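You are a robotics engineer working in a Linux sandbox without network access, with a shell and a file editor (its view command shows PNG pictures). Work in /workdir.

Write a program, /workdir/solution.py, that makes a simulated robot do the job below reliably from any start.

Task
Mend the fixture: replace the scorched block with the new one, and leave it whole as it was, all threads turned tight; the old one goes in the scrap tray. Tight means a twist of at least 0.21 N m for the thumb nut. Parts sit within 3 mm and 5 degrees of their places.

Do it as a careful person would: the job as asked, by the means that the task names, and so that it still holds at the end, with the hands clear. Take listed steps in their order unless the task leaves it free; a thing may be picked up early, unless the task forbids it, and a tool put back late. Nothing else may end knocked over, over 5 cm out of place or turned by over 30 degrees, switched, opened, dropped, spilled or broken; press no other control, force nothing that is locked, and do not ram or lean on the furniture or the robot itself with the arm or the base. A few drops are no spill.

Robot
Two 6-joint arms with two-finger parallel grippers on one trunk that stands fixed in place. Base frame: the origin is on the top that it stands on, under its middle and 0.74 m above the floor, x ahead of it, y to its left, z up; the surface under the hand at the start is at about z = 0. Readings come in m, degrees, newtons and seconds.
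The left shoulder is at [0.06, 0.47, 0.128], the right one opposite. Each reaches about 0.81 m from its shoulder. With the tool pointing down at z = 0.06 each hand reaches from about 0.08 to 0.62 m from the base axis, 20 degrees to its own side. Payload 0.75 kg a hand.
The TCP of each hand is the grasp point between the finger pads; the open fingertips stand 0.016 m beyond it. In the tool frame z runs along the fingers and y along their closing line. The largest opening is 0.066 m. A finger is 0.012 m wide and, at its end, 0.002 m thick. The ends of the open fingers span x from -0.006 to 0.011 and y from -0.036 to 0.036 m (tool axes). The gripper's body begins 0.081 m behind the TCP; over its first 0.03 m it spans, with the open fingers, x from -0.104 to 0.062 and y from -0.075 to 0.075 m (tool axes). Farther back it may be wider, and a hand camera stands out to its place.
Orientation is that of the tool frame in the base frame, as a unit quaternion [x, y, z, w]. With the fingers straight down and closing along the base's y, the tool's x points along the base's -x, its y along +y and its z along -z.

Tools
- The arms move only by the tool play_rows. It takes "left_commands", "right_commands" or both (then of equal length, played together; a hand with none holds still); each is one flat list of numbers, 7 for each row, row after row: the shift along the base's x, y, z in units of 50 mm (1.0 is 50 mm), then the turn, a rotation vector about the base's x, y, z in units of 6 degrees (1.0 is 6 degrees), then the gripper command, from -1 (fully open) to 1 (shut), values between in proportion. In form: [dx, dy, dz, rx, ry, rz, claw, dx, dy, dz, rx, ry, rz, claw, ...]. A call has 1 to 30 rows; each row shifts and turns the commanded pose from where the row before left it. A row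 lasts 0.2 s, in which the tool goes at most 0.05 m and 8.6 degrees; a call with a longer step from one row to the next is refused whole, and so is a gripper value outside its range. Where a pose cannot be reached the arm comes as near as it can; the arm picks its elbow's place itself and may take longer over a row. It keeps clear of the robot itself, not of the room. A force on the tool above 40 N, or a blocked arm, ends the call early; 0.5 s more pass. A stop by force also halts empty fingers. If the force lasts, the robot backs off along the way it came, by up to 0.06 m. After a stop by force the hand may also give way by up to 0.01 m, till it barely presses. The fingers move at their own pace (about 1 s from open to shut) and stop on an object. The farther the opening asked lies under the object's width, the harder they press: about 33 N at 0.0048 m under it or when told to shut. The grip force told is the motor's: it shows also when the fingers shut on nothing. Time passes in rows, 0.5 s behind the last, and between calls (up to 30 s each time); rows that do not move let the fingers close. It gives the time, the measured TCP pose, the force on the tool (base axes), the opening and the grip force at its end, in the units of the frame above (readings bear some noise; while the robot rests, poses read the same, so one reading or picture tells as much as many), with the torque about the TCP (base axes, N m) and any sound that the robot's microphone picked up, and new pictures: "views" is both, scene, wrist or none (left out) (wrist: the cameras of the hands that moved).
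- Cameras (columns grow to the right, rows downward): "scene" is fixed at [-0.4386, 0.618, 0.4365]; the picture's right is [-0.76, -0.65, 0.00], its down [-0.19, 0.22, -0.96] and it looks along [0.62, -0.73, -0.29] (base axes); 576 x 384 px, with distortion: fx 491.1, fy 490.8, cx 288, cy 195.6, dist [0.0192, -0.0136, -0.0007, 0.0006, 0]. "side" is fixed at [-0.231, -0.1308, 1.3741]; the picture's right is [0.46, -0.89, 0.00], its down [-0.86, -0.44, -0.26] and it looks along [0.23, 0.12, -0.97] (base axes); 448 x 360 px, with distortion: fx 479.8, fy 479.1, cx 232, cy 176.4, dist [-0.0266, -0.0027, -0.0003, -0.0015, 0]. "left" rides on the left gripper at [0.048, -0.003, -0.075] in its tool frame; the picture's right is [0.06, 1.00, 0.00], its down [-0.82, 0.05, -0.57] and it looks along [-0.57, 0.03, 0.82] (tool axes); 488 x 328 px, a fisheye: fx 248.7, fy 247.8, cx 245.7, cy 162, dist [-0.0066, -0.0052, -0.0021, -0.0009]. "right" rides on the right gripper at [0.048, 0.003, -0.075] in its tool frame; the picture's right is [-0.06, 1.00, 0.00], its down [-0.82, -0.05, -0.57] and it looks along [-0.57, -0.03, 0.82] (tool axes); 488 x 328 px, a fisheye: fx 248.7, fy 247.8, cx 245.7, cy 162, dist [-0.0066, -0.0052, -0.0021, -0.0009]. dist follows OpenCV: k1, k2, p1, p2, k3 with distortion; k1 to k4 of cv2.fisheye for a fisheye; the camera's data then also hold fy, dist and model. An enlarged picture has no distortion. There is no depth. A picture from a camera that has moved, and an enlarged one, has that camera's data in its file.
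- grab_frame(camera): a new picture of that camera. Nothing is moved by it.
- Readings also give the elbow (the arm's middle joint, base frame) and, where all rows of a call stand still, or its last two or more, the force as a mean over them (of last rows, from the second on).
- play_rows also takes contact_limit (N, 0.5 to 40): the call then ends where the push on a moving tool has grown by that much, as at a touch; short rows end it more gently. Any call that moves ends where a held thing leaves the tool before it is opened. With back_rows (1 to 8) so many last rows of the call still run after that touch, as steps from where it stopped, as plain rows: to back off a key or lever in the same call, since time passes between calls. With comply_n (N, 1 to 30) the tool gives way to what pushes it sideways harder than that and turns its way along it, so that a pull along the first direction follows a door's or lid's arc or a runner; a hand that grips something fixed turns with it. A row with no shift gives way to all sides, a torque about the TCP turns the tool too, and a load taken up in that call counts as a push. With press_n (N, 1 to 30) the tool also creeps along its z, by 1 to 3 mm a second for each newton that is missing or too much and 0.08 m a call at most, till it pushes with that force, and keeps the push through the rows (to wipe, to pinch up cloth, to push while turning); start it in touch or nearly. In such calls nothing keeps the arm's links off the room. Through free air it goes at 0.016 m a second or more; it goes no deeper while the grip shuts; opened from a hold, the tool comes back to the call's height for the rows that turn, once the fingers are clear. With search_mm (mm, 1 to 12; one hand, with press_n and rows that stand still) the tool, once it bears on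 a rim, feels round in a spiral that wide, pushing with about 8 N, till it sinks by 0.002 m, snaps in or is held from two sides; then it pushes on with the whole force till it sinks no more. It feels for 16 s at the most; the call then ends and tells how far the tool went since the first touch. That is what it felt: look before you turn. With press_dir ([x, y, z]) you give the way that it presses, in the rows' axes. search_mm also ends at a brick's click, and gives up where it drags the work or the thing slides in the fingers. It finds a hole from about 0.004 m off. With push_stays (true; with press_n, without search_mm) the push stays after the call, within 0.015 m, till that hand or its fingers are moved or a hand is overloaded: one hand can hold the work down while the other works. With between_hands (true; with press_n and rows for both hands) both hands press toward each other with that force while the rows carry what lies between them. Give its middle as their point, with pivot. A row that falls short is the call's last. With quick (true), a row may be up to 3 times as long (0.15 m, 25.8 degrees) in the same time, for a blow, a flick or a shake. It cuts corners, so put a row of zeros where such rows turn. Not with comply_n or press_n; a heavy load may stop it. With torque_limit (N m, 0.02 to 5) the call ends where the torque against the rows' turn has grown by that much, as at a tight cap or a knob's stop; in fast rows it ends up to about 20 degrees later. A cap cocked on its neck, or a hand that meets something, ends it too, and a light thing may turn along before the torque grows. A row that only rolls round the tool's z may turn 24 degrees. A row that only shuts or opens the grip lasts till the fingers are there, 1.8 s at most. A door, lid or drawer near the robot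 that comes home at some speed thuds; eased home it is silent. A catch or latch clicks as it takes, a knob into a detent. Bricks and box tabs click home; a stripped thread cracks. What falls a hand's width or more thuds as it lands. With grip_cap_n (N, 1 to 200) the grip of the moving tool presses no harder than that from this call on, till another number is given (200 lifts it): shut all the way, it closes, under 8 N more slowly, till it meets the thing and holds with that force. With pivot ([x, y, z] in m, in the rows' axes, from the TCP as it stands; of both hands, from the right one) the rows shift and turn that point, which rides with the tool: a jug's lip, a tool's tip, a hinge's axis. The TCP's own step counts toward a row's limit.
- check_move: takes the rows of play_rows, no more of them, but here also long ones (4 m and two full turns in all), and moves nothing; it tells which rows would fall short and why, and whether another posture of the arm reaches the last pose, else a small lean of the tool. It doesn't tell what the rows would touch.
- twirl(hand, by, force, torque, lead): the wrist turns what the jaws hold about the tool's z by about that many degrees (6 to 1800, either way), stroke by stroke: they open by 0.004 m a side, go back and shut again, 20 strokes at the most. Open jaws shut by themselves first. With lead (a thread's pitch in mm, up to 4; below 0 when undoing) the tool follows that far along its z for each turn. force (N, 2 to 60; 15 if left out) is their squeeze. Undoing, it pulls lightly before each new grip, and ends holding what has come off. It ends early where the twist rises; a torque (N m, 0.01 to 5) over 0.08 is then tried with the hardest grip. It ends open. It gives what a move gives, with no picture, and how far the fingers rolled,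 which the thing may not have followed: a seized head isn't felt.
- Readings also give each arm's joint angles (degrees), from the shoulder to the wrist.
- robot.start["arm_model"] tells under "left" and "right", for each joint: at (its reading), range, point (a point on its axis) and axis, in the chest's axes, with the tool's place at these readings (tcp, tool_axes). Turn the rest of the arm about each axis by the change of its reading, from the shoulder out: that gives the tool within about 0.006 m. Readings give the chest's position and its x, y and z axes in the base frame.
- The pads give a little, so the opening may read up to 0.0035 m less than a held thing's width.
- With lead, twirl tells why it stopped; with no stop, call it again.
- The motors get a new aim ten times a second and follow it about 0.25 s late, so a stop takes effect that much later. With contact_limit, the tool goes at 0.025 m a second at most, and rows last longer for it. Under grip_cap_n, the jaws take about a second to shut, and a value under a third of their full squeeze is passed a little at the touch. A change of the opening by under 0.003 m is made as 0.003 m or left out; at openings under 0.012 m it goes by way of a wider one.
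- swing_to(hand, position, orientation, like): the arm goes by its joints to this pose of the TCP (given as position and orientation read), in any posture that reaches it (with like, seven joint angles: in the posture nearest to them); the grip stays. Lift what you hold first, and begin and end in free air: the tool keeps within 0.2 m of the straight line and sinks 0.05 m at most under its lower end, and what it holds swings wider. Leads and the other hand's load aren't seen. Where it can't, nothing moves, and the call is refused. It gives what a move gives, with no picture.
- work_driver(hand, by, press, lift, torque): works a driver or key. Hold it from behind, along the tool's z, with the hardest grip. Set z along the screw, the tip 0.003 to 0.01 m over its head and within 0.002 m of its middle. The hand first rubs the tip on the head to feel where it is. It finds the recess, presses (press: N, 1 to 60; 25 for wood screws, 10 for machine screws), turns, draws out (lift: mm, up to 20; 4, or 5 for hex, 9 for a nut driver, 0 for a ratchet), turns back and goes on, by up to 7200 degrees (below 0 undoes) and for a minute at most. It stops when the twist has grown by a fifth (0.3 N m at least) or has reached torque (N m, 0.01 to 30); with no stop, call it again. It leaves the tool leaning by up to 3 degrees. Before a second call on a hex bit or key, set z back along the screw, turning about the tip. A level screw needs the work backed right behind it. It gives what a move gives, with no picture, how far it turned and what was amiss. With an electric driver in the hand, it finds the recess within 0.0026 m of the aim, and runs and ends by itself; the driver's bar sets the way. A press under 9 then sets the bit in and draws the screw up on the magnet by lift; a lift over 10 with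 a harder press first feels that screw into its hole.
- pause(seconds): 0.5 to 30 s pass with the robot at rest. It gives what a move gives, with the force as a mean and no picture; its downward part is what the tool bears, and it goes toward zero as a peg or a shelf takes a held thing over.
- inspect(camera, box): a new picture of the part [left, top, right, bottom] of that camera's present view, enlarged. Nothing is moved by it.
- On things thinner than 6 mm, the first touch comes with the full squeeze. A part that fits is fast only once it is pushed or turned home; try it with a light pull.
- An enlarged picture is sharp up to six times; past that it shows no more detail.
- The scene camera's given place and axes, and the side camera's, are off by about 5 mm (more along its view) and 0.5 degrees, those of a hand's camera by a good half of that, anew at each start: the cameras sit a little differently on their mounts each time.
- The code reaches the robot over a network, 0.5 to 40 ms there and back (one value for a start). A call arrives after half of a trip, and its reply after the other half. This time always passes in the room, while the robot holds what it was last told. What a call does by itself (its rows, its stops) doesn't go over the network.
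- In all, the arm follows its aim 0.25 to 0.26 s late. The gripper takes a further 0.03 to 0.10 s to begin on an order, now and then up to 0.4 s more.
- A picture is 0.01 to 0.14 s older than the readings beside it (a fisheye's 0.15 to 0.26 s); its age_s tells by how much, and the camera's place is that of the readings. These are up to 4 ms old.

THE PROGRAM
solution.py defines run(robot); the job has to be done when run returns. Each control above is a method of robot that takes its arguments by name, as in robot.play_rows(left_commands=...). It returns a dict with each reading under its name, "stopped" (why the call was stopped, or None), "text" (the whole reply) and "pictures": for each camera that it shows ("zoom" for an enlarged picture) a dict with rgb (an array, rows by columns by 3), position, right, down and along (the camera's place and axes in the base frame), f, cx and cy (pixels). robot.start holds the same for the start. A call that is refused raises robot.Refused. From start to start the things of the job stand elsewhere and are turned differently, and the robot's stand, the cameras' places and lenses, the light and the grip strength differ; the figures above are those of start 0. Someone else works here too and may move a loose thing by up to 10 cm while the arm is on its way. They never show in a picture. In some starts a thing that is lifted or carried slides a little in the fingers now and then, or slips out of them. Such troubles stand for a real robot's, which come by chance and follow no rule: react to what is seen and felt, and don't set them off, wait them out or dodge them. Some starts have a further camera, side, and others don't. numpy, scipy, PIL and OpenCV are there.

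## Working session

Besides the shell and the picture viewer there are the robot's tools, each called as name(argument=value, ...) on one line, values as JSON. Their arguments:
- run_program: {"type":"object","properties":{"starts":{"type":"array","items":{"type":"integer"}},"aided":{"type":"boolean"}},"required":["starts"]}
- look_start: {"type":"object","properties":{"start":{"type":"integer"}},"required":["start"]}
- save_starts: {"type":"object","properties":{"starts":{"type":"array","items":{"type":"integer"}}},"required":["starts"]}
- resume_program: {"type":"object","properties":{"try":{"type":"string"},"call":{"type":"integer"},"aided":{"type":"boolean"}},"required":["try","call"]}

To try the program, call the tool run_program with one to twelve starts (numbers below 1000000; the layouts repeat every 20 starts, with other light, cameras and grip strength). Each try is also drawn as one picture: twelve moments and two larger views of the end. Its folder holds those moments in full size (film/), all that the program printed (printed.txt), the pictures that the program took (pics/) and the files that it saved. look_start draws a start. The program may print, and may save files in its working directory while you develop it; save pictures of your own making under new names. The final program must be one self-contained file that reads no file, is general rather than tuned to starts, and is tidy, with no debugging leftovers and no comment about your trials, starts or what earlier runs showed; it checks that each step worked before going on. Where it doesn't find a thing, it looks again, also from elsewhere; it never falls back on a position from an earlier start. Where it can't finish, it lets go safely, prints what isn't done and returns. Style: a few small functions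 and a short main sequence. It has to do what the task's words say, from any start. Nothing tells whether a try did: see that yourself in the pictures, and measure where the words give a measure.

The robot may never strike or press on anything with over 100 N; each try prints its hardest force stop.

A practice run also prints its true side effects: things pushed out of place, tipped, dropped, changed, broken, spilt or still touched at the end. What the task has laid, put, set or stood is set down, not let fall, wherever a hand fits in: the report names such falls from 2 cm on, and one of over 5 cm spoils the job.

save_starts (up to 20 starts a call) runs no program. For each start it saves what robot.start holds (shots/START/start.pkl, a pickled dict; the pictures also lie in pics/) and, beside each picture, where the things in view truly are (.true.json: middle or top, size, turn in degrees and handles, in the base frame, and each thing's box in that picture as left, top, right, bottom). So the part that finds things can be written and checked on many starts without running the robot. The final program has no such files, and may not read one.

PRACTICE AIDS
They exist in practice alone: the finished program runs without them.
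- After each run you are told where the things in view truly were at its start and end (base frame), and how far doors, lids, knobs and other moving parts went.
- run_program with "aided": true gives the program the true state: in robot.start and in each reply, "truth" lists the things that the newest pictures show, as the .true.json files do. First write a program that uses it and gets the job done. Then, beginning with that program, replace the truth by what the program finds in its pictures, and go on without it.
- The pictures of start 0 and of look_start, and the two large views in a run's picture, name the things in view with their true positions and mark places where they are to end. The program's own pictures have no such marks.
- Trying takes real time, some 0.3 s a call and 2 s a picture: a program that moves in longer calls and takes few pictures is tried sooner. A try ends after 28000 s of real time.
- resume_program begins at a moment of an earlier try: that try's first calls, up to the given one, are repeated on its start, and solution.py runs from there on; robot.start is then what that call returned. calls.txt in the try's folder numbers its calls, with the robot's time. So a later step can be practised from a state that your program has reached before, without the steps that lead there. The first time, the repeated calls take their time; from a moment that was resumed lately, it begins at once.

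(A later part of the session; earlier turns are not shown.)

```bash
cd /workdir && sed -n 1,520p solution.py
```

```text
"""Mend the test fixture: strip it, swap the scorched block for the new one, build it up again.

The motors' readings are only roughly true. So each hand works out where it is, and where the
parts are, by fitting a model of the parts to the edges that its own camera sees.
Poses are 4 x 4 matrices in metres; the shapes of the parts are given in millimetres.
"""
from contextlib import suppress
from functools import lru_cache
from itertools import chain, product

import cv2
import numpy as np
from numpy.linalg import inv, norm, solve
from scipy.spatial import ConvexHull
from scipy.spatial.transform import Rotation

MM, FAR = 1e-3, 1e3


class Mishap(Exception):
    """A step has not worked."""


# ---------------------------------------------------------------- poses

def pose(place=(0, 0, 0), axes=np.eye(3)):
    T = np.eye(4)
    T[:3, 3], T[:3, :3] = place, axes
    return T


def turn(vector):
    return cv2.Rodrigues(np.asarray(vector, float))[0]


def yaw(degrees):
    return turn([0, 0, np.radians(degrees)])


def pitch(degrees):
    return turn([np.radians(degrees), 0, 0])


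def heading(T):
    return np.degrees(np.arctan2(T[1, 0], T[0, 0]))


def raised(T, by):
    return pose([0, 0, by]) @ T


def at_height(T, z):
    return raised(T, z - T[2, 3])


def backed(T, by):
    return T @ pose([0, 0, -by])


def slant(cosine):
    return np.degrees(np.arccos(np.clip(cosine, -1, 1)))


def flat(T):
    """The same pose, standing level on the table."""
    return pose([T[0, 3], T[1, 3], 0], yaw(heading(T)))


def gap(A, B):
    """The shift and the rotation vector that lead from pose A to pose B."""
    return np.r_[B[:3, 3] - A[:3, 3], Rotation.from_matrix(B[:3, :3] @ A[:3, :3].T).as_rotvec()]


def nudge(d, pivot):
    """The motion that turns by d[3:] about the pivot and shifts by d[:3]."""
    R = turn(d[3:])
    return pose(pivot + d[:3] - R @ pivot, R)


def spread(across, up, tilt, twist):
    """How unsure a pose is, from millimetres and degrees."""
    return np.r_[np.array([across, across, up]) * MM, np.radians([tilt, tilt, twist])] + 1e-6


def carry(T, points):
    return points @ T[:3, :3].T + T[:3, 3]


def unit(v):
    return v / (norm(v, axis=-1, keepdims=True) + 1e-12)


def first(items):
    return items[0]


def grid(xs, ys):
    return np.stack(np.meshgrid(xs, ys, [0.]), -1).reshape(-1, 3)


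# ---------------------------------------------------------------- the parts

class Solid:
    """A convex body of one colour. Its marks lie along its edges, 1 mm apart: each holds its
    place, the step to the next one and, unless it looks blurred, the normals of the two faces."""

    def __init__(self, corners, colour, blurred=False):
        P = np.array(corners, float) * MM
        hull = ConvexHull(P)
        faces = hull.equations
        self.colour = np.array(colour, float)
        self.planes = faces[np.unique(faces.round(5), axis=0, return_index=True)[1]]
        self.middle = P.mean(0)
        self.radius = norm(P - self.middle, axis=1).max()
        marks = []
        for (i, k), j in np.ndenumerate(hull.neighbors):
            if j > i and faces[i, :3] @ faces[j, :3] < .9999:
                a, b = P[np.delete(hull.simplices[i], k)]
                n = int(np.ceil(norm(b - a) / MM))
                marks += [[a + (b - a) * (m + .5) / n, (b - a) / n, *faces[[i, j], :3] * (not blurred)]
                          for m in range(n)]
        self.marks = np.array(marks)


def box(hx, hy, z0, z1, colour, x=0, y=0, bevel=0):
    cuts = np.unique(bevel * (1 - np.eye(3)), axis=0)
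    return Solid([(x + i * (hx - a), y + j * (hy - b), z) for a, b, c in cuts
                  for i in SIDES for j in SIDES for z in (z0 + c, z1 - c)], colour)


def disc(r, z0, z1, colour, x=0, y=0, top=None, lean=0):
    angles = np.linspace(0, 2 * np.pi, 6 if r < 2 else 40 if 6 < r < 20 else 20, endpoint=False)
    return Solid([(middle + q * np.cos(a), y + q * np.sin(a), z)
                  for middle, q, z in ((x, r, z0), (x + lean, top or r, z1)) for a in angles], colour, r < 2)


def pin_block(colour, pins):
    return [box(22.8, 34.8, 0, 21.8, colour)] + [disc(1.8, 21.8, 31, pins, x, y, top=.8)
                                                 for x in (-10, 0, 10) for y in range(-22, 23, 11)]


def printed(y0, y1, z0, z1, colour, proud=1):
    """A patch on the leaflet's sloping face."""
    return Solid([(.728 * z - 96.5 - x, y, z) for x, y, z in product((0, proud), (y0, y1), (z0, z1))], colour)


def both(half):
    return half(-1) + half(1)


SIDES = (-1, 1)
TABLE, DARK, STEEL, WHITE = (160, 161, 162), (88, 88, 92), (165, 162, 158), (200, 196, 192)
GREEN, RED, GREY, UNKNOWN = (126, 166, 130), (180, 85, 85), (145, 145, 140), (np.nan,) * 3
POST, POST_TOP, RIM = 68, 139.7, 52.5
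SCORCH = Solid([(17 * np.cos(a), 25 * np.sin(a), z) for a in np.radians(range(0, 360, 20))
                for z in (21, 21.82)], (98, 88, 84), blurred=True)
SHAPES = {
    "fixture": [box(64.8, 99.8, 0, 42, (122, 144, 153), bevel=4.9),
                box(60.7, 95.7, 42, 45, (120, 118, 115))] + both(lambda s: [
                    box(14.7, 12, 0, 3, (175, 170, 168), y=s * 109.5),
                    disc(4.3, 3, 5, DARK, y=s * 111.9),
                    box(29, 1.85, 45, RIM, DARK, y=s * 39.15),
                    box(1.85, 41, 45, RIM, DARK, x=s * 27.15),
                    disc(8.9, 45, 67, STEEL, y=s * POST),
                    disc(4, 67, 118, UNKNOWN, y=s * POST),
                    disc(4, 118, 138, STEEL, y=s * POST),
                    disc(4, 138, POST_TOP, STEEL, y=s * POST, top=3)]),
    "scorched block": pin_block((128, 102, 90), (70, 62, 60)) + [SCORCH],
    "new block": pin_block((212, 204, 180), (180, 165, 125)),
    "plate": both(lambda s: [box(6.8, 52.1, 0, 8, GREEN, x=s * 21.2),
                             box(16, 28.5, 0, 8, GREEN, y=s * 55.5),
                             box(20, 2.7, 8, 12, DARK, y=s * 49.4),
                             disc(5, -.02, 8.02, (65, 95, 70), y=s * POST)]),
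    "sleeve": [disc(9.95, 0, 30, (72, 104, 165)), disc(5.2, -.02, 30.02, (30, 42, 76))],
    "bridge": [box(18, 84, 24, 36, WHITE)] + both(lambda s: [
        disc(2.5, 0, 24, DARK, 11, s * 37, top=4),
        disc(2.5, 0, 24, DARK, -11, s * 37, top=4),
        disc(5, 23.98, 36.02, (110, 110, 108), y=s * POST)]),
    "collar": [disc(12.5, 0, 9, (210, 202, 197)), disc(4.5, -.02, 9.02, (100, 98, 92))],
    "nut": [disc(15.5, 5, 17, DARK), disc(9.3, 0, 5, (205, 178, 110)),
            disc(5.2, 16, 17.02, (45, 45, 45)), disc(3.8, -.02, 1, (45, 45, 45))],
    "tray": [box(62, 85, 0, 4, RED)] + both(lambda s: [box(1.5, 85, 0, 45, RED, x=s * 61),
                                                       box(62.5, 1.5, 0, 45, RED, y=s * 83.5)]),
    "leaflet": [Solid([(x, y, z) for y in (-215, 215)
                       for x, z in ((-102, 0), (102, 0), (102, 275))], UNKNOWN)],
    "robot": [disc(48, 0, 40, UNKNOWN), disc(38, 40, 85, UNKNOWN), disc(24, 70, 470, UNKNOWN, lean=-200)]
    + both(lambda s: [disc(105, 0, 25, UNKNOWN, 60, s * 470), disc(58, 25, 170, UNKNOWN, 60, s * 470),
                      box(80, 45, 0, 35, UNKNOWN, -60, s * 470),
                      box(100, 300, -1, 1, UNKNOWN, -260, s * 300)]),
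}
LEAFLET_FACE = [printed(-210, 210, 3, 255, (205, 198, 194), .5), printed(-154, -46, 12, 65, DARK),
                printed(64, 145, 15, 53, DARK), printed(109, 202, 156, 201, DARK),
                printed(-70, 205, 230, 245, GREY)] + [
    printed(y - 30, y + 30, z - 18, z + 18, GREY)
    for y, z in ((52, 170), (-51, 177), (-155, 172), (156, 98), (53, 98), (-51, 98))]
# The fingers as the camera sees them.
FINGERS = {s: [
    Solid([(x, s * y, 16) for x in (-2.3, 7.7) for y in (0, 1.5)]
          + [(x, s * y, -44) for x in (-24.8, 19.3) for y in (6.2, 28.3)], (55, 55, 55)),
    Solid([(x, s * y, z) for x, inner, z in ((27, 9, -25), (10, 17, -16), (30, 5, -70), (-40, 5, -70))
           for y in (inner, 60)] + [(-26, s * 6, -44), (-26, s * 60, -30)], UNKNOWN)] for s in SIDES}
# The width between the fingers, the TCP's height over the part's foot, and the height of
# that foot when the part first meets the posts or the rim of the pocket.
HANDLING = {"scorched block": (46, 26, RIM), "new block": (46, 26, RIM), "plate": (56, 17, POST_TOP),
            "sleeve": (20, 21, POST_TOP), "bridge": (36, 30, POST_TOP - 24),
            "collar": (25, 17.5, POST_TOP), "nut": (31, 18.5, POST_TOP)}
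# How else than upright a part may lie.
ON_END, OVERTURNED, ON_SIDE = pitch(90), pitch(180), turn([0, np.pi / 2, 0])
LIES = {"scorched block": (ON_END, OVERTURNED, ON_SIDE), "new block": (ON_END, OVERTURNED, ON_SIDE),
        "plate": (OVERTURNED, ON_SIDE), "bridge": (OVERTURNED, ON_SIDE),
        "sleeve": (ON_END,), "collar": (ON_END,), "nut": (ON_END, OVERTURNED)}
# The fixture's parts from the bottom up, with the y and z of their seats.
STACK = [("scorched block", 0, 45), ("plate", 0, 67), ("sleeve", -POST, 75), ("sleeve", POST, 75),
         ("bridge", 0, 81), ("collar", POST, 117), ("collar", -POST, 117),
         ("nut", -POST, 126), ("nut", POST, 126)]
# The length of a nut's way on its thread, the wrist's sweep to either side, and the way per stroke.
THREAD, SWEEP, LEAD = 8 * MM, 155, 1.25 * MM * 310 / 360
SOFT, SWING = 2, 1.35  # in a grip of so many newtons a long part swings down by about so many radians
# The twist aimed at and the least that will do, in N m as read: the 0.21 asked for,
# the friction in the wrist and under the nut, and a margin.
TIGHT, ENOUGH = .48, .38


@lru_cache
def hand_points(opening):
    """Points all over the hand, in the tool's frame, when it is open that wide."""
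    def layer(x0, x1, y0, y1, z, n):
        return grid(np.linspace(x0, x1, n), np.linspace(y0, y1, n)) + [0, 0, z]
    inner = opening / MM / 2
    jaws = [layer(-3 - 36 * u, 8 + 22 * u, s * inner, s * (inner + 2 + 40 * u), 16 - 97 * u, 4)
            for s in SIDES for u in np.linspace(0, 1, 12)]
    palm = [layer(x0, x1, -y, y, z, n) for x0, x1, y in ((-39, 33, 75), (-104, 62, 28))
            for z, n in ((-79, 14), (-145, 5))]
    return np.vstack(jaws + palm + [layer(-60, 60, -50, 50, z, 3) for z in (-200, -260)]) * MM


class Part:
    """A thing of the job: T is where it is believed to be, seat where it belongs, berth a place
    kept free for it. While it is lost, T is None and last is the place to begin the search at."""

    def __init__(self, name, y=0, z=0):
        self.name, self.seat, self.mounted = name, pose([0, y * MM, z * MM]), False
        self.T, self.last, self.berth, self.hands = None, None, None, []
        self.solids = SHAPES[name]
        self.points = np.vstack([solid.marks[::4, 0] for solid in self.solids])
        self.size = np.abs(self.points).max(0)
        self.middle = self.solids[0].middle * [0, 0, 1]
        self.round, self.long = name in ("sleeve", "collar", "nut"), name in ("plate", "bridge")
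        self.lies = [np.eye(3), *LIES.get(name, ())]
        self.symmetries = [yaw(a) @ pitch(b) for a in range(0, 360, 15 if self.round else 180)
                           for b in ((0, 180) if name in ("sleeve", "collar") else (0,))]
        self.width, self.hold, self.entry = np.array(HANDLING.get(name, (0, 0, 0))) * MM
        self.thickness = np.ptp(self.solids[0].marks[:, 0, 2]) if self.long else self.size[2]

    def posed(self, middle, axes):
        """The part's pose when its middle is at that place."""
        return pose(middle - axes @ self.middle, axes)

    def turned(self, T, R):
        """The part's pose after a turn about its own middle and axes."""
        return T @ self.posed(self.middle, R)

    def foot(self, T):
        """The height of the part's lowest point."""
        return carry(T, self.points)[:, 2].min()

    def lose(self):
        if self.T is not None:
            self.last = carry(self.T, self.middle)
        self.T, self.mounted = None, False


def placed(shape, T):
    return [(solids, T @ S) for solids, S in shape]


def bodies(parts, but=None):
    """The model of the scene: the solids and the pose of each part whose place is known."""
    return [(part.solids, part.T) for part in parts if part.T is not None and part is not but]


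# ---------------------------------------------------------------- seeing

class View:
    """A picture without distortion, the pose T of the camera that took it, and the fingers in it."""

    def __init__(self, picture, T, gain, fingers):
        self.image, self.fingers = (picture["rgb"] * gain).astype("f4"), fingers
        self.f, self.centre, self.T = picture["f"], np.array([picture["cx"], picture["cy"]]) - .5, T

    def project(self, points):
        p = (points - self.T[:3, 3]) @ self.T[:3, :3]
        return self.centre + self.f * p[..., :2] / np.maximum(p[..., 2:], MM)

    def rays(self, uv):
        return unit(np.c_[(uv - self.centre) / self.f, np.ones(len(uv))]) @ self.T[:3, :3].T

    def shows(self, uv):
        return ((uv > 3) & (uv < np.array(self.image.shape[1::-1]) - 4)).all(-1)


def sample(image, uv, border=cv2.BORDER_REPLICATE):
    return cv2.remap(image, uv.astype("f4"), None, cv2.INTER_LINEAR, borderMode=border)


def cast(scene, eye, rays):
    """How far each ray goes into the model, and the colour that it meets."""
    depth, colour = np.full(len(rays), FAR), np.tile(np.array(TABLE, float), (len(rays), 1))
    for solids, T in scene:
        origin, ways = carry(inv(T), eye), rays @ T[:3, :3]
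        for solid in solids:
            middle, normals = solid.middle - origin, solid.planes[:, :3]
            k = np.flatnonzero((ways @ middle) ** 2 > middle @ middle - solid.radius ** 2)
            if not len(k):
                continue
            slope = ways[k] @ normals.T + 1e-12
            t = -(normals @ origin + solid.planes[:, 3]) / slope
            enter, leave = np.where(slope < 0, t, -FAR), np.where(slope > 0, t, FAR).min(1)
            face, near = enter.argmax(1), enter.max(1)
            hit = (near > 0) & (near < leave) & (near < depth[k])
            depth[k[hit]] = near[hit]
            colour[k[hit]] = np.outer(.72 + .28 * normals[face[hit]] @ T[2, :3], solid.colour)
    return depth, colour


class Room:
    """A map of how high things stand on the table, and of the room between them at each height."""
    CELL, CORNER, SHAPE = 2 * MM, np.array([-.36, -.66, 0]), (540, 660, 150)

    def __init__(self, scene):
        xs, ys, zs = (low + np.arange(n) * self.CELL for low, n in zip(self.CORNER, self.SHAPE))
        self.scene, eye = scene, np.array([.2, 0, FAR / 2])
        depth, _ = cast(scene, eye, unit(grid(xs, ys) - eye))
        self.tops = np.maximum(eye[2] - depth, 0).reshape(len(ys), -1).T
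        self.layers = np.empty(self.SHAPE, "u1")
        for k, z in enumerate(zs):
            free = (self.tops < z).astype("u1")
            self.layers[..., k] = cv2.distanceTransform(free, cv2.DIST_L2, 3).clip(0, 255)

    def cells(self, points):
        return ((points - self.CORNER) / self.CELL).round().astype(int).clip(0, np.subtract(self.SHAPE, 1))

    def beside(self, points, shifts=np.zeros(3)):
        """The least room beside these points, for each shift of them."""
        steps = self.layers.strides
        offsets = (shifts / self.CELL).round().astype(int) @ steps
        cells = np.add.outer(offsets, self.cells(points) @ steps)
        return self.layers.take(cells, mode="clip").min(-1) * self.CELL

    def below(self, points):
        """The least room below these points."""
        return (points[:, 2] - self.tops[tuple(self.cells(points).T[:2])]).min()


def outline(view, movers, others):
    """Points on the visible edges of the movers; for each, the way across the edge in the
    picture, the change of colour expected along that way, and whose edge it is."""
    marks = [np.concatenate([s.marks for s in solids]) @ T[:3, :3].T + np.outer([1, 0, 0, 0], T[:3, 3])
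             for solids, T in movers]
    owner = np.repeat(np.arange(len(marks)), [len(m) for m in marks])
    X, step, n1, n2 = np.concatenate(marks).transpose(1, 0, 2)
    eye, uv = view.T[:3, 3], view.project(X)
    front1, front2 = ((eye - X) * n1).sum(1) > 0, ((eye - X) * n2).sum(1) > 0
    along = view.project(X + step) - uv
    edge = ((front1 != front2) | front1 & ((n1 * n2).sum(1) < .6)) & view.shows(uv)
    k = np.flatnonzero(np.diff(np.cumsum(edge * norm(along, axis=1)) // 3, prepend=0))
    across = unit(along[k])[:, ::-1] * [1, -1]
    beside = np.vstack([uv[k] + d * across for d in (0, .1, -.1, 1.5, -1.5)])
    depth, colour = cast(movers + others, eye, view.rays(beside))
    c = colour.reshape(5, -1, 3)
    jump = c[1] - c[2]
    alone = norm(c[3] - c[1], axis=1) + norm(c[4] - c[2], axis=1) + 1 < .4 * norm(jump, axis=1)
    good = alone & (depth[:len(k)] > norm(X[k] - eye, axis=1) - .3 * MM)
    return X[k][good], across[good], jump[good], owner[k][good]


def edginess(change, jump):
    """How much a change of colour looks like the expected one. Shadows and shine may reverse the
    brightness, so the right hue counts alone, and so does any change between similar greys."""
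    grey = jump.mean(-1, keepdims=True)
    hue = jump - grey
    doubt = 1 - np.abs(grey[..., 0]) / 90 - norm(hue, axis=-1) / 20
    otherwise = np.where(doubt > 0, doubt * norm(change, axis=-1), (change * unit(hue)).sum(-1))
    return np.maximum((change * unit(grey + 3 * hue)).sum(-1), otherwise)


def find_edges(view, uv, across, jump, reach):
    """How many pixels from each point its edge really lies, and how much to trust that."""
    s = np.arange(-reach - 1, reach + 1.1, .5)
    lines = uv[:, None] + s[:, None] * across[:, None]
    profile = sum(sample(view.image, lines + k * across[:, None, ::-1] * [1, -1]) for k in (-1, 0, 1)) / 3
    g = edginess(profile[:, 3:] - profile[:, :-3], jump[:, None])
    s, before, here, after = s[1:-4] + .75, g[:, :-2], g[:, 1:-1], g[:, 2:]
    peak = (here > before) & (here >= after)
    k = (peak * np.minimum(here, 50) * np.exp(-.7 * (s / reach) ** 2)).argmax(1)
    a, b, c, found = (v[np.arange(len(k)), k] for v in (before, here, after, peak))
    found &= b > np.maximum(6, .08 * norm(jump, axis=1))
    return s[k] + .25 * np.clip((a - c) / (a - 2 * b + c - 1e-6), -1, 1), found * np.minimum(b / 30, 1)


def flow(view, points, pivot):
    """How the points move in the picture under each of the six small motions about the pivot."""
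    moved = [view.project(carry(nudge(d * 1e-5, pivot), points)) for d in np.eye(6)]
    return (np.stack(moved, -1) - view.project(points)[..., None]) / 1e-5


def rough_fit(view, edges, pivot, sigma):
    """Search by ever narrower random draws for the motion that lays the edges on the picture."""
    rng = np.random.default_rng(0)
    some = rng.permutation(len(edges[0]))[:250]
    X, across, jump, _ = (v[some] for v in edges)
    uv, J, d, cov = view.project(X), flow(view, X, pivot), np.zeros(6), np.diag(1.5 * sigma ** 2)
    for _ in range(9):
        blur = np.sqrt(np.einsum("nik,kl,nil->", J, cov, J) / max(len(X), 1))
        if blur < 1.5:
            break
        w = np.clip(blur / 4, 1.5, 6)
        draws = np.vstack([d, rng.multivariate_normal(d, cov, 600)])
        image, at = cv2.GaussianBlur(view.image, (0, 0), w / 2), uv + (J @ draws.T).transpose(2, 0, 1)
        change = sample(image, at + w * across) - sample(image, at - w * across)
        match = edginess(change, jump) / np.sqrt((change ** 2 + .16 * jump ** 2).sum(-1) + 400)
        best = draws[np.argsort(.004 * ((draws / sigma) ** 2).sum(1) - match.mean(1))[:20]]
        d, cov = best[:3].mean(0), .8 * np.cov(best.T) + .15 * cov
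    return d


def fit(view, movers, others, pivot, sigma):
    """The motion that brings the movers to where the picture shows them, and the share of their
    edges that then match. All but the first may also shift a little by themselves."""
    sigmas = np.concatenate([sigma] + [spread(.3, .15, 0, .2)] * (len(movers) - 1))
    d = np.zeros((len(movers), 6))
    d[0] = rough_fit(view, outline(view, movers, others), pivot, sigma)
    for reach in (5, 3, 2):
        moved = [(solids, nudge(d[0], pivot) @ nudge(d[i] * (i > 0), T[:3, 3]) @ T)
                 for i, (solids, T) in enumerate(movers)]
        X, across, jump, owner = outline(view, moved, others)
        if len(X) < 12:
            return np.eye(4), 0.
        pivots = [pivot + d[0, :3]] + [T[:3, 3] for _, T in moved[1:]]
        A = np.hstack([np.einsum("ni,nik,n->nk", across, flow(view, X, p), (owner == i) | (i == 0))
                       for i, p in enumerate(pivots)])
        offset, trust = find_edges(view, view.project(X), across, jump, reach)
        step = np.zeros(d.size)
        for tolerance in np.geomspace(reach, reach / 4, 5):
            W = A.T * trust / (1 + ((offset - A @ step) / tolerance) ** 2) ** 2
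            step = solve(W @ A + np.diag(sigmas ** -2), W @ offset - d.ravel() / sigmas ** 2)
        d += step.reshape(-1, 6)
    return nudge(d[0], pivot), np.mean((trust > 0) & (np.abs(offset - A @ step) < 1))


def tint(rgb):
    """Colours as brightness and hue, measured from the table's."""
    return np.log((rgb + 15) / np.add(TABLE, 15)) @ np.array([[.33, 2, 0], [.33, -2, -2], [.33, 0, 2]])


def likeness(view, tints, scene, aims, shifts):
    """How alike the picture and the model look round the aims, for each shift of the model."""
    eye = view.T[:3, 3]
    rays = unit(aims - eye)
    depth, colour = cast(scene, eye, rays)
    points = eye + rays * np.minimum(depth, np.abs(eye[2] / rays[:, 2]))[:, None]
    seen = sample(tints, view.project(points + shifts[:, None]), cv2.BORDER_CONSTANT)
    seen, wanted = (v - v.mean(-2, keepdims=True) for v in (seen, np.nan_to_num(tint(colour))))
    return 2 * (seen * wanted).sum((1, 2)) / ((seen ** 2).sum((1, 2)) + (wanted ** 2).sum() + 1e-6)


def misfit(difference):
    return np.log1p(((difference / [.15, .15, .15]) ** 2).sum(-1))


def novelty(view, scene):
    """The tints of the picture, and what is left of them when the scene is taken away."""
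    n, near = len(view.image), np.ones((3, 3))
    rays = view.rays(grid(np.arange(2, n, 4), np.arange(2, n, 4))[:, :2])
    model = tint(cast(scene, view.T[:3, 3], rays)[1])
    model[cast(view.fingers, view.T[:3, 3], rays)[0] < 1] = np.nan
    model = model.reshape(n // 4, -1, 3)
    low, high = (s * cv2.resize(cv2.dilate(np.nan_to_num(s * model, nan=9), near), (n, n)) for s in SIDES)
    tints = tint(cv2.GaussianBlur(view.image, (0, 0), 1))
    bare = ((np.abs(low) + np.abs(high)).sum(2) < .01) & (misfit(tints) < 2)
    share = cv2.blur(1. * bare, (120, 120)) + .02
    tints -= cv2.blur(tints * bare[..., None], (120, 120)) / share[..., None]
    return tints, tints - np.clip(tints, low, high)


def likely_spots(view, scene, part):
    """Up to three spots that have the part's colour and size, where the scene has not."""
    eye, (tints, rest) = view.T[:3, 3], novelty(view, scene)
    wanted = tint(part.solids[0].colour)
    unlike = np.min([misfit(tints - k * wanted) for k in (.6, .8, 1, 1.2)], 0)
    evidence = np.clip(misfit(rest) - unlike, 0, 1) / (1 + 4 * unlike ** 2 / (1 + misfit(wanted) ** 2))
    xs, ys = np.arange(-.18, .6, 2 * MM), np.arange(-.55, .55, 2 * MM)
    places = (grid(xs, ys) + part.middle).reshape(len(ys), -1, 3)
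    plan = sample(evidence.astype("f4"), view.project(places), cv2.BORDER_CONSTANT)
    steps = np.arange(-50, 51) * 2 * MM
    score = np.zeros_like(plan)
    for a in range(0, 180, 15):
        out = (np.abs(grid(steps, steps) @ yaw(a)) - part.size)[:, :2].max(1).reshape(101, -1)
        inner, border = out < 0, np.abs(out - .012) < .004
        score = np.maximum(score, cv2.filter2D(plan, -1, inner / inner.sum() - border / border.sum()))
    score *= norm((places - eye)[..., :2], axis=2) < .4
    for least in (.05, .15, .15):
        k = np.unravel_index(score.argmax(), score.shape)
        way = places[k] - eye
        if score[k] > least:
            yield eye + unit(way) * min(cast(scene, eye, unit(way)[None])[0][0] - part.middle[2], norm(way))
        score *= norm(places - places[k], axis=2) > 1.5 * part.size[1]


def likely_places(view, shape, size, turns, scene):
    """Up to five poses on the table at which the picture looks most like the shape."""
    tints = cv2.GaussianBlur(novelty(view, scene)[1].astype("f4").clip(-1.2, 1.2), (0, 0), 2.5)
    aims = np.random.default_rng(0).uniform([-1, -1, 0], 1, (250, 3)) * (1.2 * size + [.006, .006, 0])
    steps = np.linspace(-.04, .04, int(.24 / min(size[0], .03)), endpoint=False)
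    shifts, found = grid(steps, steps), []
    for cell in grid(np.arange(-.14, .6, .08), np.arange(-.48, .49, .08)):
        if view.shows(view.project(cell + shifts)).any() and norm((cell - view.T[:3, 3])[:2]) < .5:
            for R in turns:
                T = pose(cell, R)
                score = likeness(view, tints, placed(shape, T), carry(T, aims), shifts)
```

```bash
cd /workdir && sed -n 520,980p solution.py
```

```text
                score = likeness(view, tints, placed(shape, T), carry(T, aims), shifts)
                found.append((score.max(), pose(cell + shifts[score.argmax()], R)))
    places = []
    for score, T in sorted(found, key=lambda item: -item[0]):
        apart = (norm((T - P)[:3, 3]) > .6 * size[1] * (T[:, 0] @ P[:, 0]) ** 2 for P in places)
        if score > .2 and all(apart):
            places.append(T)
    return places[:5]


class Patch:
    """What a view shows round a place, beside what the known scene leads one to expect there."""

    def __init__(self, view, scene, middle, radius):
        steps = np.linspace(-radius, radius, 98)
        uv = view.project(middle + grid(steps, steps) @ view.T[:3, :3].T)
        self.eye, self.rays = view.T[:3, 3], view.rays(uv)
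        depth, colour = cast(view.fingers + scene, self.eye, self.rays)
        self.depth, self.known = depth * view.shows(uv), tint(colour)
        image = cv2.GaussianBlur(view.image, (0, 0), .3 + .3 * norm(uv[1] - uv[0]))
        self.seen = tint(sample(image, uv[None])[0])
        self.seen -= np.nanmedian(np.vstack([self.seen - self.known, [0, 0, 0]]), 0).clip(-.15, .15)

    def painted(self, things, every=1):
        depth, colour = cast(things, self.eye, self.rays[::every])
        return np.where((depth < self.depth[::every])[:, None], tint(colour), self.known[::every])

    def colour_gain(self, things):
        """How much better the colours agree with these things added. What is too dark may be in shadow."""
        without, added = (misfit(d - np.minimum(d, 0) * [.4, 0, 0])
                          for d in self.seen[::4] - [self.known[::4], self.painted(things, 4)])
        return np.nansum(without - added)

    def detail_gain(self, things):
        """How much better the fine pattern agrees with these things added, whatever its contrast."""
        layers = np.c_[self.seen, self.known, self.painted(things)].reshape(98, 98, 9)
        ripples = cv2.GaussianBlur(layers, (3, 3), 1) - cv2.GaussianBlur(layers, (7, 7), 2.5)
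        ripples = ripples.reshape(-1, 3, 3) * [1, .5, .5]
        seen, without, added = (ripples / np.hypot(norm(ripples, axis=2), .025)[..., None]).transpose(1, 2, 0)
        busier = norm(added, axis=0) - norm(without, axis=0)
        return np.nansum(((added - without) * seen).sum(0) - .2 * busier)


def explain(patch, part, guesses, sigma, rng):
    """Search at random, from the best of these guesses on, for the pose that best explains the patch."""
    def tried(T):
        return patch.colour_gain([(part.solids, T)]) + 1e5 * min(0, part.foot(T) + .008), T
    gain, T = max(map(tried, guesses), key=first)
    for scale in np.geomspace(1, .12, 200):
        step = rng.normal(0, sigma) * scale * (rng.random(6) < .6)
        gain, T = max((gain, T), tried(nudge(step, carry(T, part.middle)) @ T), key=first)
    return T


def identify(view, room, part, middle):
    """The pose of the part if it lies, anyhow, near that middle; otherwise None."""
    def judged(T, sigma):
        D, match = fit(view, [(part.solids, T)], view.fingers + room.scene, carry(T, part.middle), sigma)
        T = D @ T
        gain = patch.detail_gain([(part.solids, T)])
        afloat = max(room.below(carry(T, part.points)), -part.foot(T))
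        askew = 6 < slant(T[2, 2]) % 90 < 84
        return gain * match * (1 - .1 * askew) / (1 + (afloat / .025) ** 2), T, match, gain

    patch, rng, found = Patch(view, room.scene, middle, part.size[1] + .02), np.random.default_rng(0), []
    for lie in part.lies:
        guesses = [part.posed(rng.normal(middle, .005), yaw(a) @ lie) for a in range(0, 360, 6)]
        level = explain(patch, part, guesses, spread(9, 9, 0, 15), rng)
        found += [judged(level, spread(4, 6, .7, 6)),
                  judged(explain(patch, part, [level], spread(6, 6, 15, 10), rng), spread(3, 6, 5, 5))]
    best = max(found, key=first)[1]
    found += [judged(part.turned(best, turn(np.pi * axis)), spread(1, 2, 1, 1)) for axis in np.eye(3)]
    _, T, match, gain = max(found, key=first)
    return T if match > .5 and gain > 150 and part.foot(T) > -.016 else None


# ---------------------------------------------------------------- moving

DOWN = np.diag([-1., 1, -1])
JOINTS = [0, 1, 3, 4, 5, 6]
STRETCHED, STRAIGHT = .1, .33  # the least bend of the elbow and of the wrist, in radians
ROW = np.repeat([.05, np.radians(6)], 3)
SHARP = spread(.4, .5, .15, .15)  # how well one look at the fixture places the hand
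DRIFT = np.diag(np.r_[[1e-4] * 3, [7e-4] * 3, [1.5e-4] * 3] ** 2)
WIDE, TIPS = .066, .013  # the fingers' largest opening, and that for pressing on a part
LEAN = 42  # degrees that the hand can lean with its fingertips at the table
CLEAR = .158  # what is carried passes over everything with its foot at this height


class Arm:
    """One arm. The errors of its six joint readings and of its shoulder's place are learnt from
    the camera by a Kalman filter. Its commands make up for the sag and friction of its joints."""

    def __init__(self, robot, name):
        self.robot, self.name, self.side = robot, name, 1 if name == "left" else -1
        model, chest = robot.start["arm_model"][name], robot.start["chest position"]
        self.q0 = np.radians(model["at"])[JOINTS]
        self.points = np.array(model["point"])[JOINTS] + chest
        self.axes = unit(np.array(model["axis"])[JOINTS])
        self.limits = np.radians(model["range"])[JOINTS].T + [[.05], [-.05]]
        self.limits[0, 4] = STRAIGHT
        tool_axes = Rotation.from_matrix(np.transpose(model["tool_axes"])).as_matrix()
        self.T0 = pose(np.add(model["tcp"], chest), tool_axes)
        self.errors, self.cov = np.zeros(9), np.diag(np.r_[[.02] * 3, [.04] * 3, .008, .008, .003] ** 2)
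        self.claw = -1.
        self.read(robot.start)
        self.restart()

    def restart(self):
        """At the start and after a stop, the robot's command is the one that holds the arm as it is."""
        self.bias = np.zeros(6)
        self.command = self.aim(self.q, np.array([0, .25, .25, 0, 0, 0]))

    def forward(self, q):
        """The tool's pose at these joint angles, and its Jacobian."""
        T, points, axes = np.eye(4), [], []
        for point, axis, angle in zip(self.points, self.axes, q - self.q0):
            points.append(carry(T, point))
            axes.append(T[:3, :3] @ axis)
            T = T @ nudge(np.r_[0, 0, 0, axis * angle], point)
        T = T @ self.T0
        return T, np.c_[np.cross(axes, T[:3, 3] - np.array(points)), axes].T

    def inverse(self, goal, q):
        for _ in range(40):
            T, J = self.forward(q)
            step = solve(J.T @ J + 1e-5 * np.eye(6), J.T @ gap(T, goal))
            if q[2] == STRETCHED and step[2] < 0:
                step = solve(J.T @ J + np.diag([1e-5, 1e-5, 1e9, 1e-5, 1e-5, 1e-5]), J.T @ gap(T, goal))
            q = q + step / max(1, norm(step) / .3)
            q[2] = max(q[2], STRETCHED)
            if norm(step) < 1e-5:
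                break
        return q

    def read(self, reply):
        place, quaternion, angles, self.width, force, torque = (
            reply[f"{self.name}_{key}"] for key in
            ("position", "orientation", "joint angles", "gripper_width", "force", "torque"))
        reading = pose(place, Rotation.from_quat(quaternion).as_matrix())
        self.q = self.inverse(reading, np.radians(angles)[JOINTS])
        self.load, self.twist = force[2], torque[2]

    def true_pose(self, q):
        """Where the tool truly is at these joint readings, as far as is known."""
        return pose(self.errors[6:]) @ self.forward(q + self.errors[:6])[0]

    @property
    def T(self):
        return self.true_pose(self.q)

    def distance(self, places):
        """How far the places are from the shoulder's axis."""
        return norm((places - self.points[0])[..., :2], axis=-1)

    def joints(self, goal, near):
        """The joint readings at which the tool is truly at the goal."""
        return self.inverse(pose(-self.errors[6:]) @ goal, near + self.errors[:6]) - self.errors[:6]

    def doubt(self):
        """How the errors bear on the tool's pose, and the covariance that this gives it."""
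        H = np.c_[self.forward(self.q + self.errors[:6])[1], np.eye(6, 3)]
        return H, H @ self.cov @ H.T

    def learn(self, seen, sigma):
        """Take in that the tool has been seen at this pose."""
        H, cov = self.doubt()
        gain = self.cov @ H.T @ inv(cov + np.diag(sigma ** 2))
        self.errors = self.errors + gain @ gap(self.T, seen)
        self.cov = self.cov - gain @ H @ self.cov + DRIFT

    def aim(self, q, effort=0):
        """The command that brings the joints to q; effort, from -1 to 1, is against friction."""
        reach = norm((self.forward(q)[0][:3, 3] - self.points[0])[:2])
        sag = np.radians([0, 2.9 * reach - .3, .43, 0, 0, 0])
        friction = np.radians([.15, 1.85 * reach, .38, .12, .2, .17])
        return self.forward(q + self.bias - sag + effort * friction)[0]

    def play(self, commands, rolling=False, **options):
        """Play one row for each commanded pose. Gives the reason if the robot stopped early."""
        rows = []
        for T in commands:
            row, self.command = gap(self.command, T) / ROW, T
            n = int(max(norm(row[:3]), norm(row[3:]) / 1.4 * (not rolling))) + 1
            rows += [*(row / n).tolist(), self.claw] * n
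        for k in range(0, len(rows), 7 * 30):
            try:
                reply = self.robot.play_rows(**{self.name + "_commands": rows[k:k + 7 * 30]}, **options)
            except self.robot.Refused as refusal:
                reply = dict(self.robot.pause(seconds=.5), stopped=str(refusal))
            self.read(reply)
            if reply["stopped"]:
                self.restart()
                return reply["stopped"]

    def line(self, start, goal, q, step):
        """The joint readings along the straight way between two poses."""
        way, path = gap(start, goal), [q]
        n = int(max(norm(way[:3]) / step, np.degrees(norm(way[3:])) / max(6, 200 * step))) + 1
        for i in range(1, n + 1):
            path.append(self.joints(nudge(way * i / n, start[:3, 3]) @ start, path[-1]))

    def reaches(self, *goals):
        """Whether the arm could go straight to each of these poses in turn."""
        start, q, command, rows = self.T, self.q, self.command, []
        for goal in goals:
            path = self.line(start, goal, q, .08)[1:]
            start, q = goal, path[-1]
            if (path != path.clip(*self.limits)).any() or norm(gap(self.true_pose(q), goal)) > 2 * MM:
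                return False
            rows += [*(gap(command, self.aim(q)) / ROW).tolist(), self.claw]
            command = self.aim(q)
        with suppress(self.robot.Refused):
            return "every row is in reach" in self.robot.check_move(**{self.name + "_commands": rows})["text"]

    def glide(self, goal, step=.03, learn=.2):
        """Go straight to the goal. Gives by how much the tool has missed it."""
        path, effort, commands = self.line(self.T, goal, self.q, step), 0, []
        for last, q in zip(path, path[1:]):
            effort = np.clip(effort + np.degrees(q - last) / .2, -1, 1)
            commands.append(self.aim(q, effort))
        stopped = self.play(commands + commands[-1:])
        if stopped or norm((self.T - goal)[:3, 3]) > .035:
            raise Mishap(stopped or f"the {self.name} arm has fallen short")
        self.bias += learn * np.clip(q - self.q, -.01, .01)
        return (self.T - goal)[:3, 3]

    def settle(self, goal, within=MM):
        for _ in range(5):
            if norm(self.glide(goal, .01) * [1, 1, .7]) < within:
                break
            if self.load > 18:
                raise Mishap(f"the {self.name} hand has met something")

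    def lower(self, goal, beyond):
        """Feel the way down until something bears the hand, at most so far beyond the goal.
        Gives how far above the goal that is."""
        for z in np.arange(self.T[2, 3] - 3 * MM, goal[2, 3] - beyond, -2.5 * MM):
            self.glide(at_height(goal, z), learn=0)
            if self.load > 7:
                break
        return self.T[2, 3] - goal[2, 3]

    def pull(self, way):
        """Lift gently by that much. If something holds the hand back, return. Tells whether it came free."""
        start = self.T
        for z in np.linspace(0, way, 4)[1:]:
            self.glide(raised(start, z), learn=0)
            if self.load < -9:
                self.glide(start, learn=0)
                return False
        return True

    def rest(self):
        self.read(self.robot.pause(seconds=.5))
        return self.twist

    def grip(self, opening, force=200):
        self.claw = float(np.clip(1 - 2 * opening / WIDE, -1, 1))
        self.play([self.command], grip_cap_n=force)

    def roll(self, to, rise=0.):
        """Turn the wrist to that angle, counted anticlockwise as seen from above."""
        q = self.joints(raised(self.T, rise), self.q)
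        start = self.aim(q, np.clip(np.degrees(q - self.q) / .2, -1, 1))
        by = to - self.side * np.degrees(self.q[5])
        angles = np.linspace(0, -by, int(abs(by) / 23) + 2)
        return self.play([start @ pose(axes=yaw(a)) for a in angles], rolling=True)


class Hand(Arm):
    """An arm with its camera, and the part that it holds."""

    def __init__(self, robot, name, parts):
        super().__init__(robot, name)
        s = self.side
        self.parts, self.other, self.tried, self.gain = parts, None, [], 1
        self.held, self.grasp, self.span = None, None, 0
        self.facing = yaw(-90 * s) @ DOWN
        self.lookouts = [pose([x, s * y, z], yaw(-s * a) @ DOWN) for x, y, z, a in (
            (.17, .35, .3, 90), (.14, .25, .27, 70), (.23, .17, .26, 80), (.2, .05, .28, 90),
            (-.05, .22, .27, 100), (.37, .26, .26, 80), (.36, .08, .26, 0), (.28, .1, .31, 0))]
        self.home, self.hub = self.lookouts[:2]
        along = unit(np.array([-.5738, .0347 * s, .8183]))
        down = unit(np.cross(along, [.0604 * s, .9982, 0]))
        self.mount = pose([.0475, -.0031 * s, -.0753], np.c_[np.cross(down, along), down, along])

    def over(self, T):
        """The same pose, but so high that the hand and what it holds pass over everything."""
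        lowest = carry(T, hand_points(self.width))[:, 2].min()
        return raised(T, max(0, CLEAR - min(lowest, self.held.foot(T @ self.grasp) if self.held else 1)))

    def rise(self):
        if self.over(self.T)[2, 3] > self.T[2, 3] + .008:
            self.glide(self.over(self.T), .02)

    def retire(self):
        if norm((self.T - self.home)[:3, 3]) > .05:
            self.travel(self.home)

    def travel(self, goal):
        """Rise, then cross over to the goal, while the other hand keeps out of the way."""
        if goal is not self.home:
            self.other.retire()
        self.rise()
        if not self.reaches(goal) and self.reaches(self.hub, goal):
            self.glide(self.over(self.hub))
        if norm(self.glide(goal)) > 7 * MM and self.reaches(goal):
            self.restart()

    def views(self, lookouts):
        """A view from each of these lookouts that the arm reaches."""
        for lookout in lookouts:
            self.other.retire()
            self.rise()
            if self.reaches(self.hub, lookout):
                self.travel(lookout)
                self.grip(WIDE)
                yield self.view()

    def choose(self, options):
        """Of these options, each a merit, a pose of the tool and more, the best one that the arm
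        reaches and that has not been tried yet; or None."""
        self.other.retire()
        self.rise()
        patience = len(self.tried) + 60
        for option in sorted(options, key=first, reverse=True):
            goal = option[1]
            if len(self.tried) < patience and all(norm((goal - T) * [1, 1, 1, 8]) > .13 for T in self.tried):
                self.tried.append(goal)
                if self.reaches(self.hub, self.over(backed(goal, .035)), goal):
                    return option

    def view(self, window=(84, 0, 408, 200)):
        """A picture taken at rest: the camera lags behind the readings."""
        self.rest()
        picture = self.robot.inspect(camera=self.name, box=[int(v) for v in window])["pictures"]["zoom"]
        if self.held:
            self.held.T = self.T @ self.grasp
        fingers = [(FINGERS[s], self.T @ pose([0, s * self.width / 2, 0])) for s in SIDES]
        return View(picture, self.T @ self.mount, self.gain, fingers)

    def close_up(self, place, radius):
        """An enlarged view of what lies round that place."""
        lens, way = self.robot.start["pictures"][self.name], carry(inv(self.T @ self.mount), place)
        uv = [lens["cx"], lens["cy"]] + lens["f"] * np.arccos(unit(way)[2]) * unit(way[:2])
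        half, corner = np.clip(lens["f"] * radius / norm(way), 50, 140), np.array(lens["rgb"].shape[1::-1])
        uv = uv.clip(0, corner)
        return self.view(np.r_[np.maximum(uv - half, 0), np.minimum(uv + half, corner)])

    def calibrate(self):
        """Learn the camera's colour cast from the table, and its place from the fingers."""
        self.glide(self.home)
        view = self.view((94, 30, 394, 320))
        upper = view.image[:250].reshape(-1, 3)
        greyish = (upper[:, 0] < 1.35 * upper[:, 1]) & (upper[:, 1] > .6 * upper[:, 1].mean())
        self.gain = 168 / np.median(upper[greyish], 0)
        view.image *= self.gain
        D, match = fit(view, view.fingers, [], view.T[:3, 3], spread(3, 3, .25, .25))
        if match > .5:
            self.mount = inv(self.T) @ inv(D) @ view.T

    def measure(self, view, part, sigma):
        """The part's pose as the picture shows it, and how well it matches there."""
        others = view.fingers + bodies(self.parts, part)
        sigma = np.r_[sigma[:5], 1e-6] if part.round and abs(part.T[2, 2]) > .9 else sigma
        D, match = fit(view, bodies([part]), others, carry(part.T, part.size * [0, 0, 1]), sigma)
        return D @ part.T, match

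    def look(self):
        """Take the hand's bearings from the fixture. Gives the view, placed by the fixture."""
        for least in (.55, .55, .48, .42):
            view = self.check_grasp() if self.held else self.view()
            others = view.fingers + bodies(p for p in self.parts if not p.mounted)
            D, match = fit(view, bodies(p for p in self.parts if p.mounted), others, self.T[:3, 3],
                           SHARP + 2 * np.sqrt(np.diag(self.doubt()[1])))
            if match > least:
                view.T = inv(D) @ view.T
                self.learn(inv(D) @ self.T, SHARP)
                return view
            self.cov = 2 * self.cov + 12 * DRIFT
        raise Mishap("the fixture does not look as it should")

    def check_grasp(self):
        """See how the held part lies in the fingers; a faint match will do if a wider search
        finds no good one. Gives the view."""
        view, part = self.view(), self.held
        for wider, least in ((1, .5), (3, .5), (1, .37)):
            T, match = self.measure(view, part, spread(2, 2, 3, 2) * wider)
            if match > least and self.feels():
                part.T, self.grasp = T, inv(self.T) @ T
                return view
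        raise Mishap(f"the {part.name} is not in the fingers as it should be")

    def feels(self):
        """Whether the fingers are shut on something of the width expected."""
        return self.claw == 1 and .55 * self.span < self.width < self.span + 2.5 * MM

    def shut(self, part, span, force=200):
        self.span = span
        self.grip(0, force)
        if not self.feels():
            raise Mishap(f"the fingers have missed the {part.name}")

    def gripping(self, part, T):
        """The tool's pose for gripping the part from above; nearer to its end if its seat is far off."""
        beyond = 0 if part.round else np.clip(self.distance(part.seat[:3, 3]) - .555, 0, .02)
        return T @ pose([0, self.side * beyond, part.hold], self.facing)

    def bringing(self, T):
        """The tool's pose that brings the held part to T."""
        return T @ inv(self.grasp)

    def let_go(self):
        if self.held:
            self.held.T = self.T @ self.grasp
        self.play([self.aim(self.q)])
        self.grip(self.width + .016)
        self.held = None


# ---------------------------------------------------------------- finding things

def seek(hands, part, shape=None, turns=range(-90, 90, 15), least=.65, order=1):
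    """Search for a thing that stands upright, from each lookout of each of these hands in turn."""
    shape, room = shape or [(part.solids, np.eye(4))], Room(bodies(hands[0].parts, part))
    for view in chain(*(hand.views(hand.lookouts[::order]) for hand in hands)):
        for T in likely_places(view, shape, part.size, [yaw(a) for a in turns], room.scene):
            D, match = fit(view, placed(shape, T), view.fingers + room.scene, T[:3, 3], spread(8, 8, 2.5, 6))
            T = D @ T
            patch = Patch(view, room.scene, carry(T, part.middle), 1.3 * part.size[1] + .01)
            vacant = room.below(carry(flat(T), part.middle[None])) > 0
            if vacant and match > least and patch.detail_gain(placed(shape, T)) > 120:
                return T
    raise Mishap(f"the {part.name} is not to be found")


def find_fixture(hands, members):
    """The fixture's pose, from where both hands see themselves to be next to it."""
    places = [seek([hand], members[0], [(part.solids, part.seat) for part in members]) for hand in hands]
    seen = [inv(place) @ hand.T for place, hand in zip(places, hands)]
    a, b = (seen[0] - seen[1])[:3, 3], (hands[0].T - hands[1].T)[:3, 3]
    R = turn([0, 0, np.arctan2(b[1], b[0]) - np.arctan2(a[1], a[0])])
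    T = flat(pose(np.mean([hand.T[:3, 3] - R @ S[:3, 3] for hand, S in zip(hands, seen)], 0), R))
    for hand, S in zip(hands, seen):
        hand.learn(T @ S, spread(4, 4, .7, .7))
    return T


def sight(hand, part, doubt):
    """Look at a loose part where it is expected. Tells whether it is there."""
    T, match = hand.measure(hand.view(), part, spread(3, 2, .7, 2) * doubt)
    moved = gap(part.T, T)
    if match > .5 and abs(moved[2]) < .009 * doubt:
        part.T = part.posed(carry(T, part.middle), turn([0, 0, moved[5]]) @ part.T[:3, :3])
    else:
        part.lose()
    return part.T is not None
```

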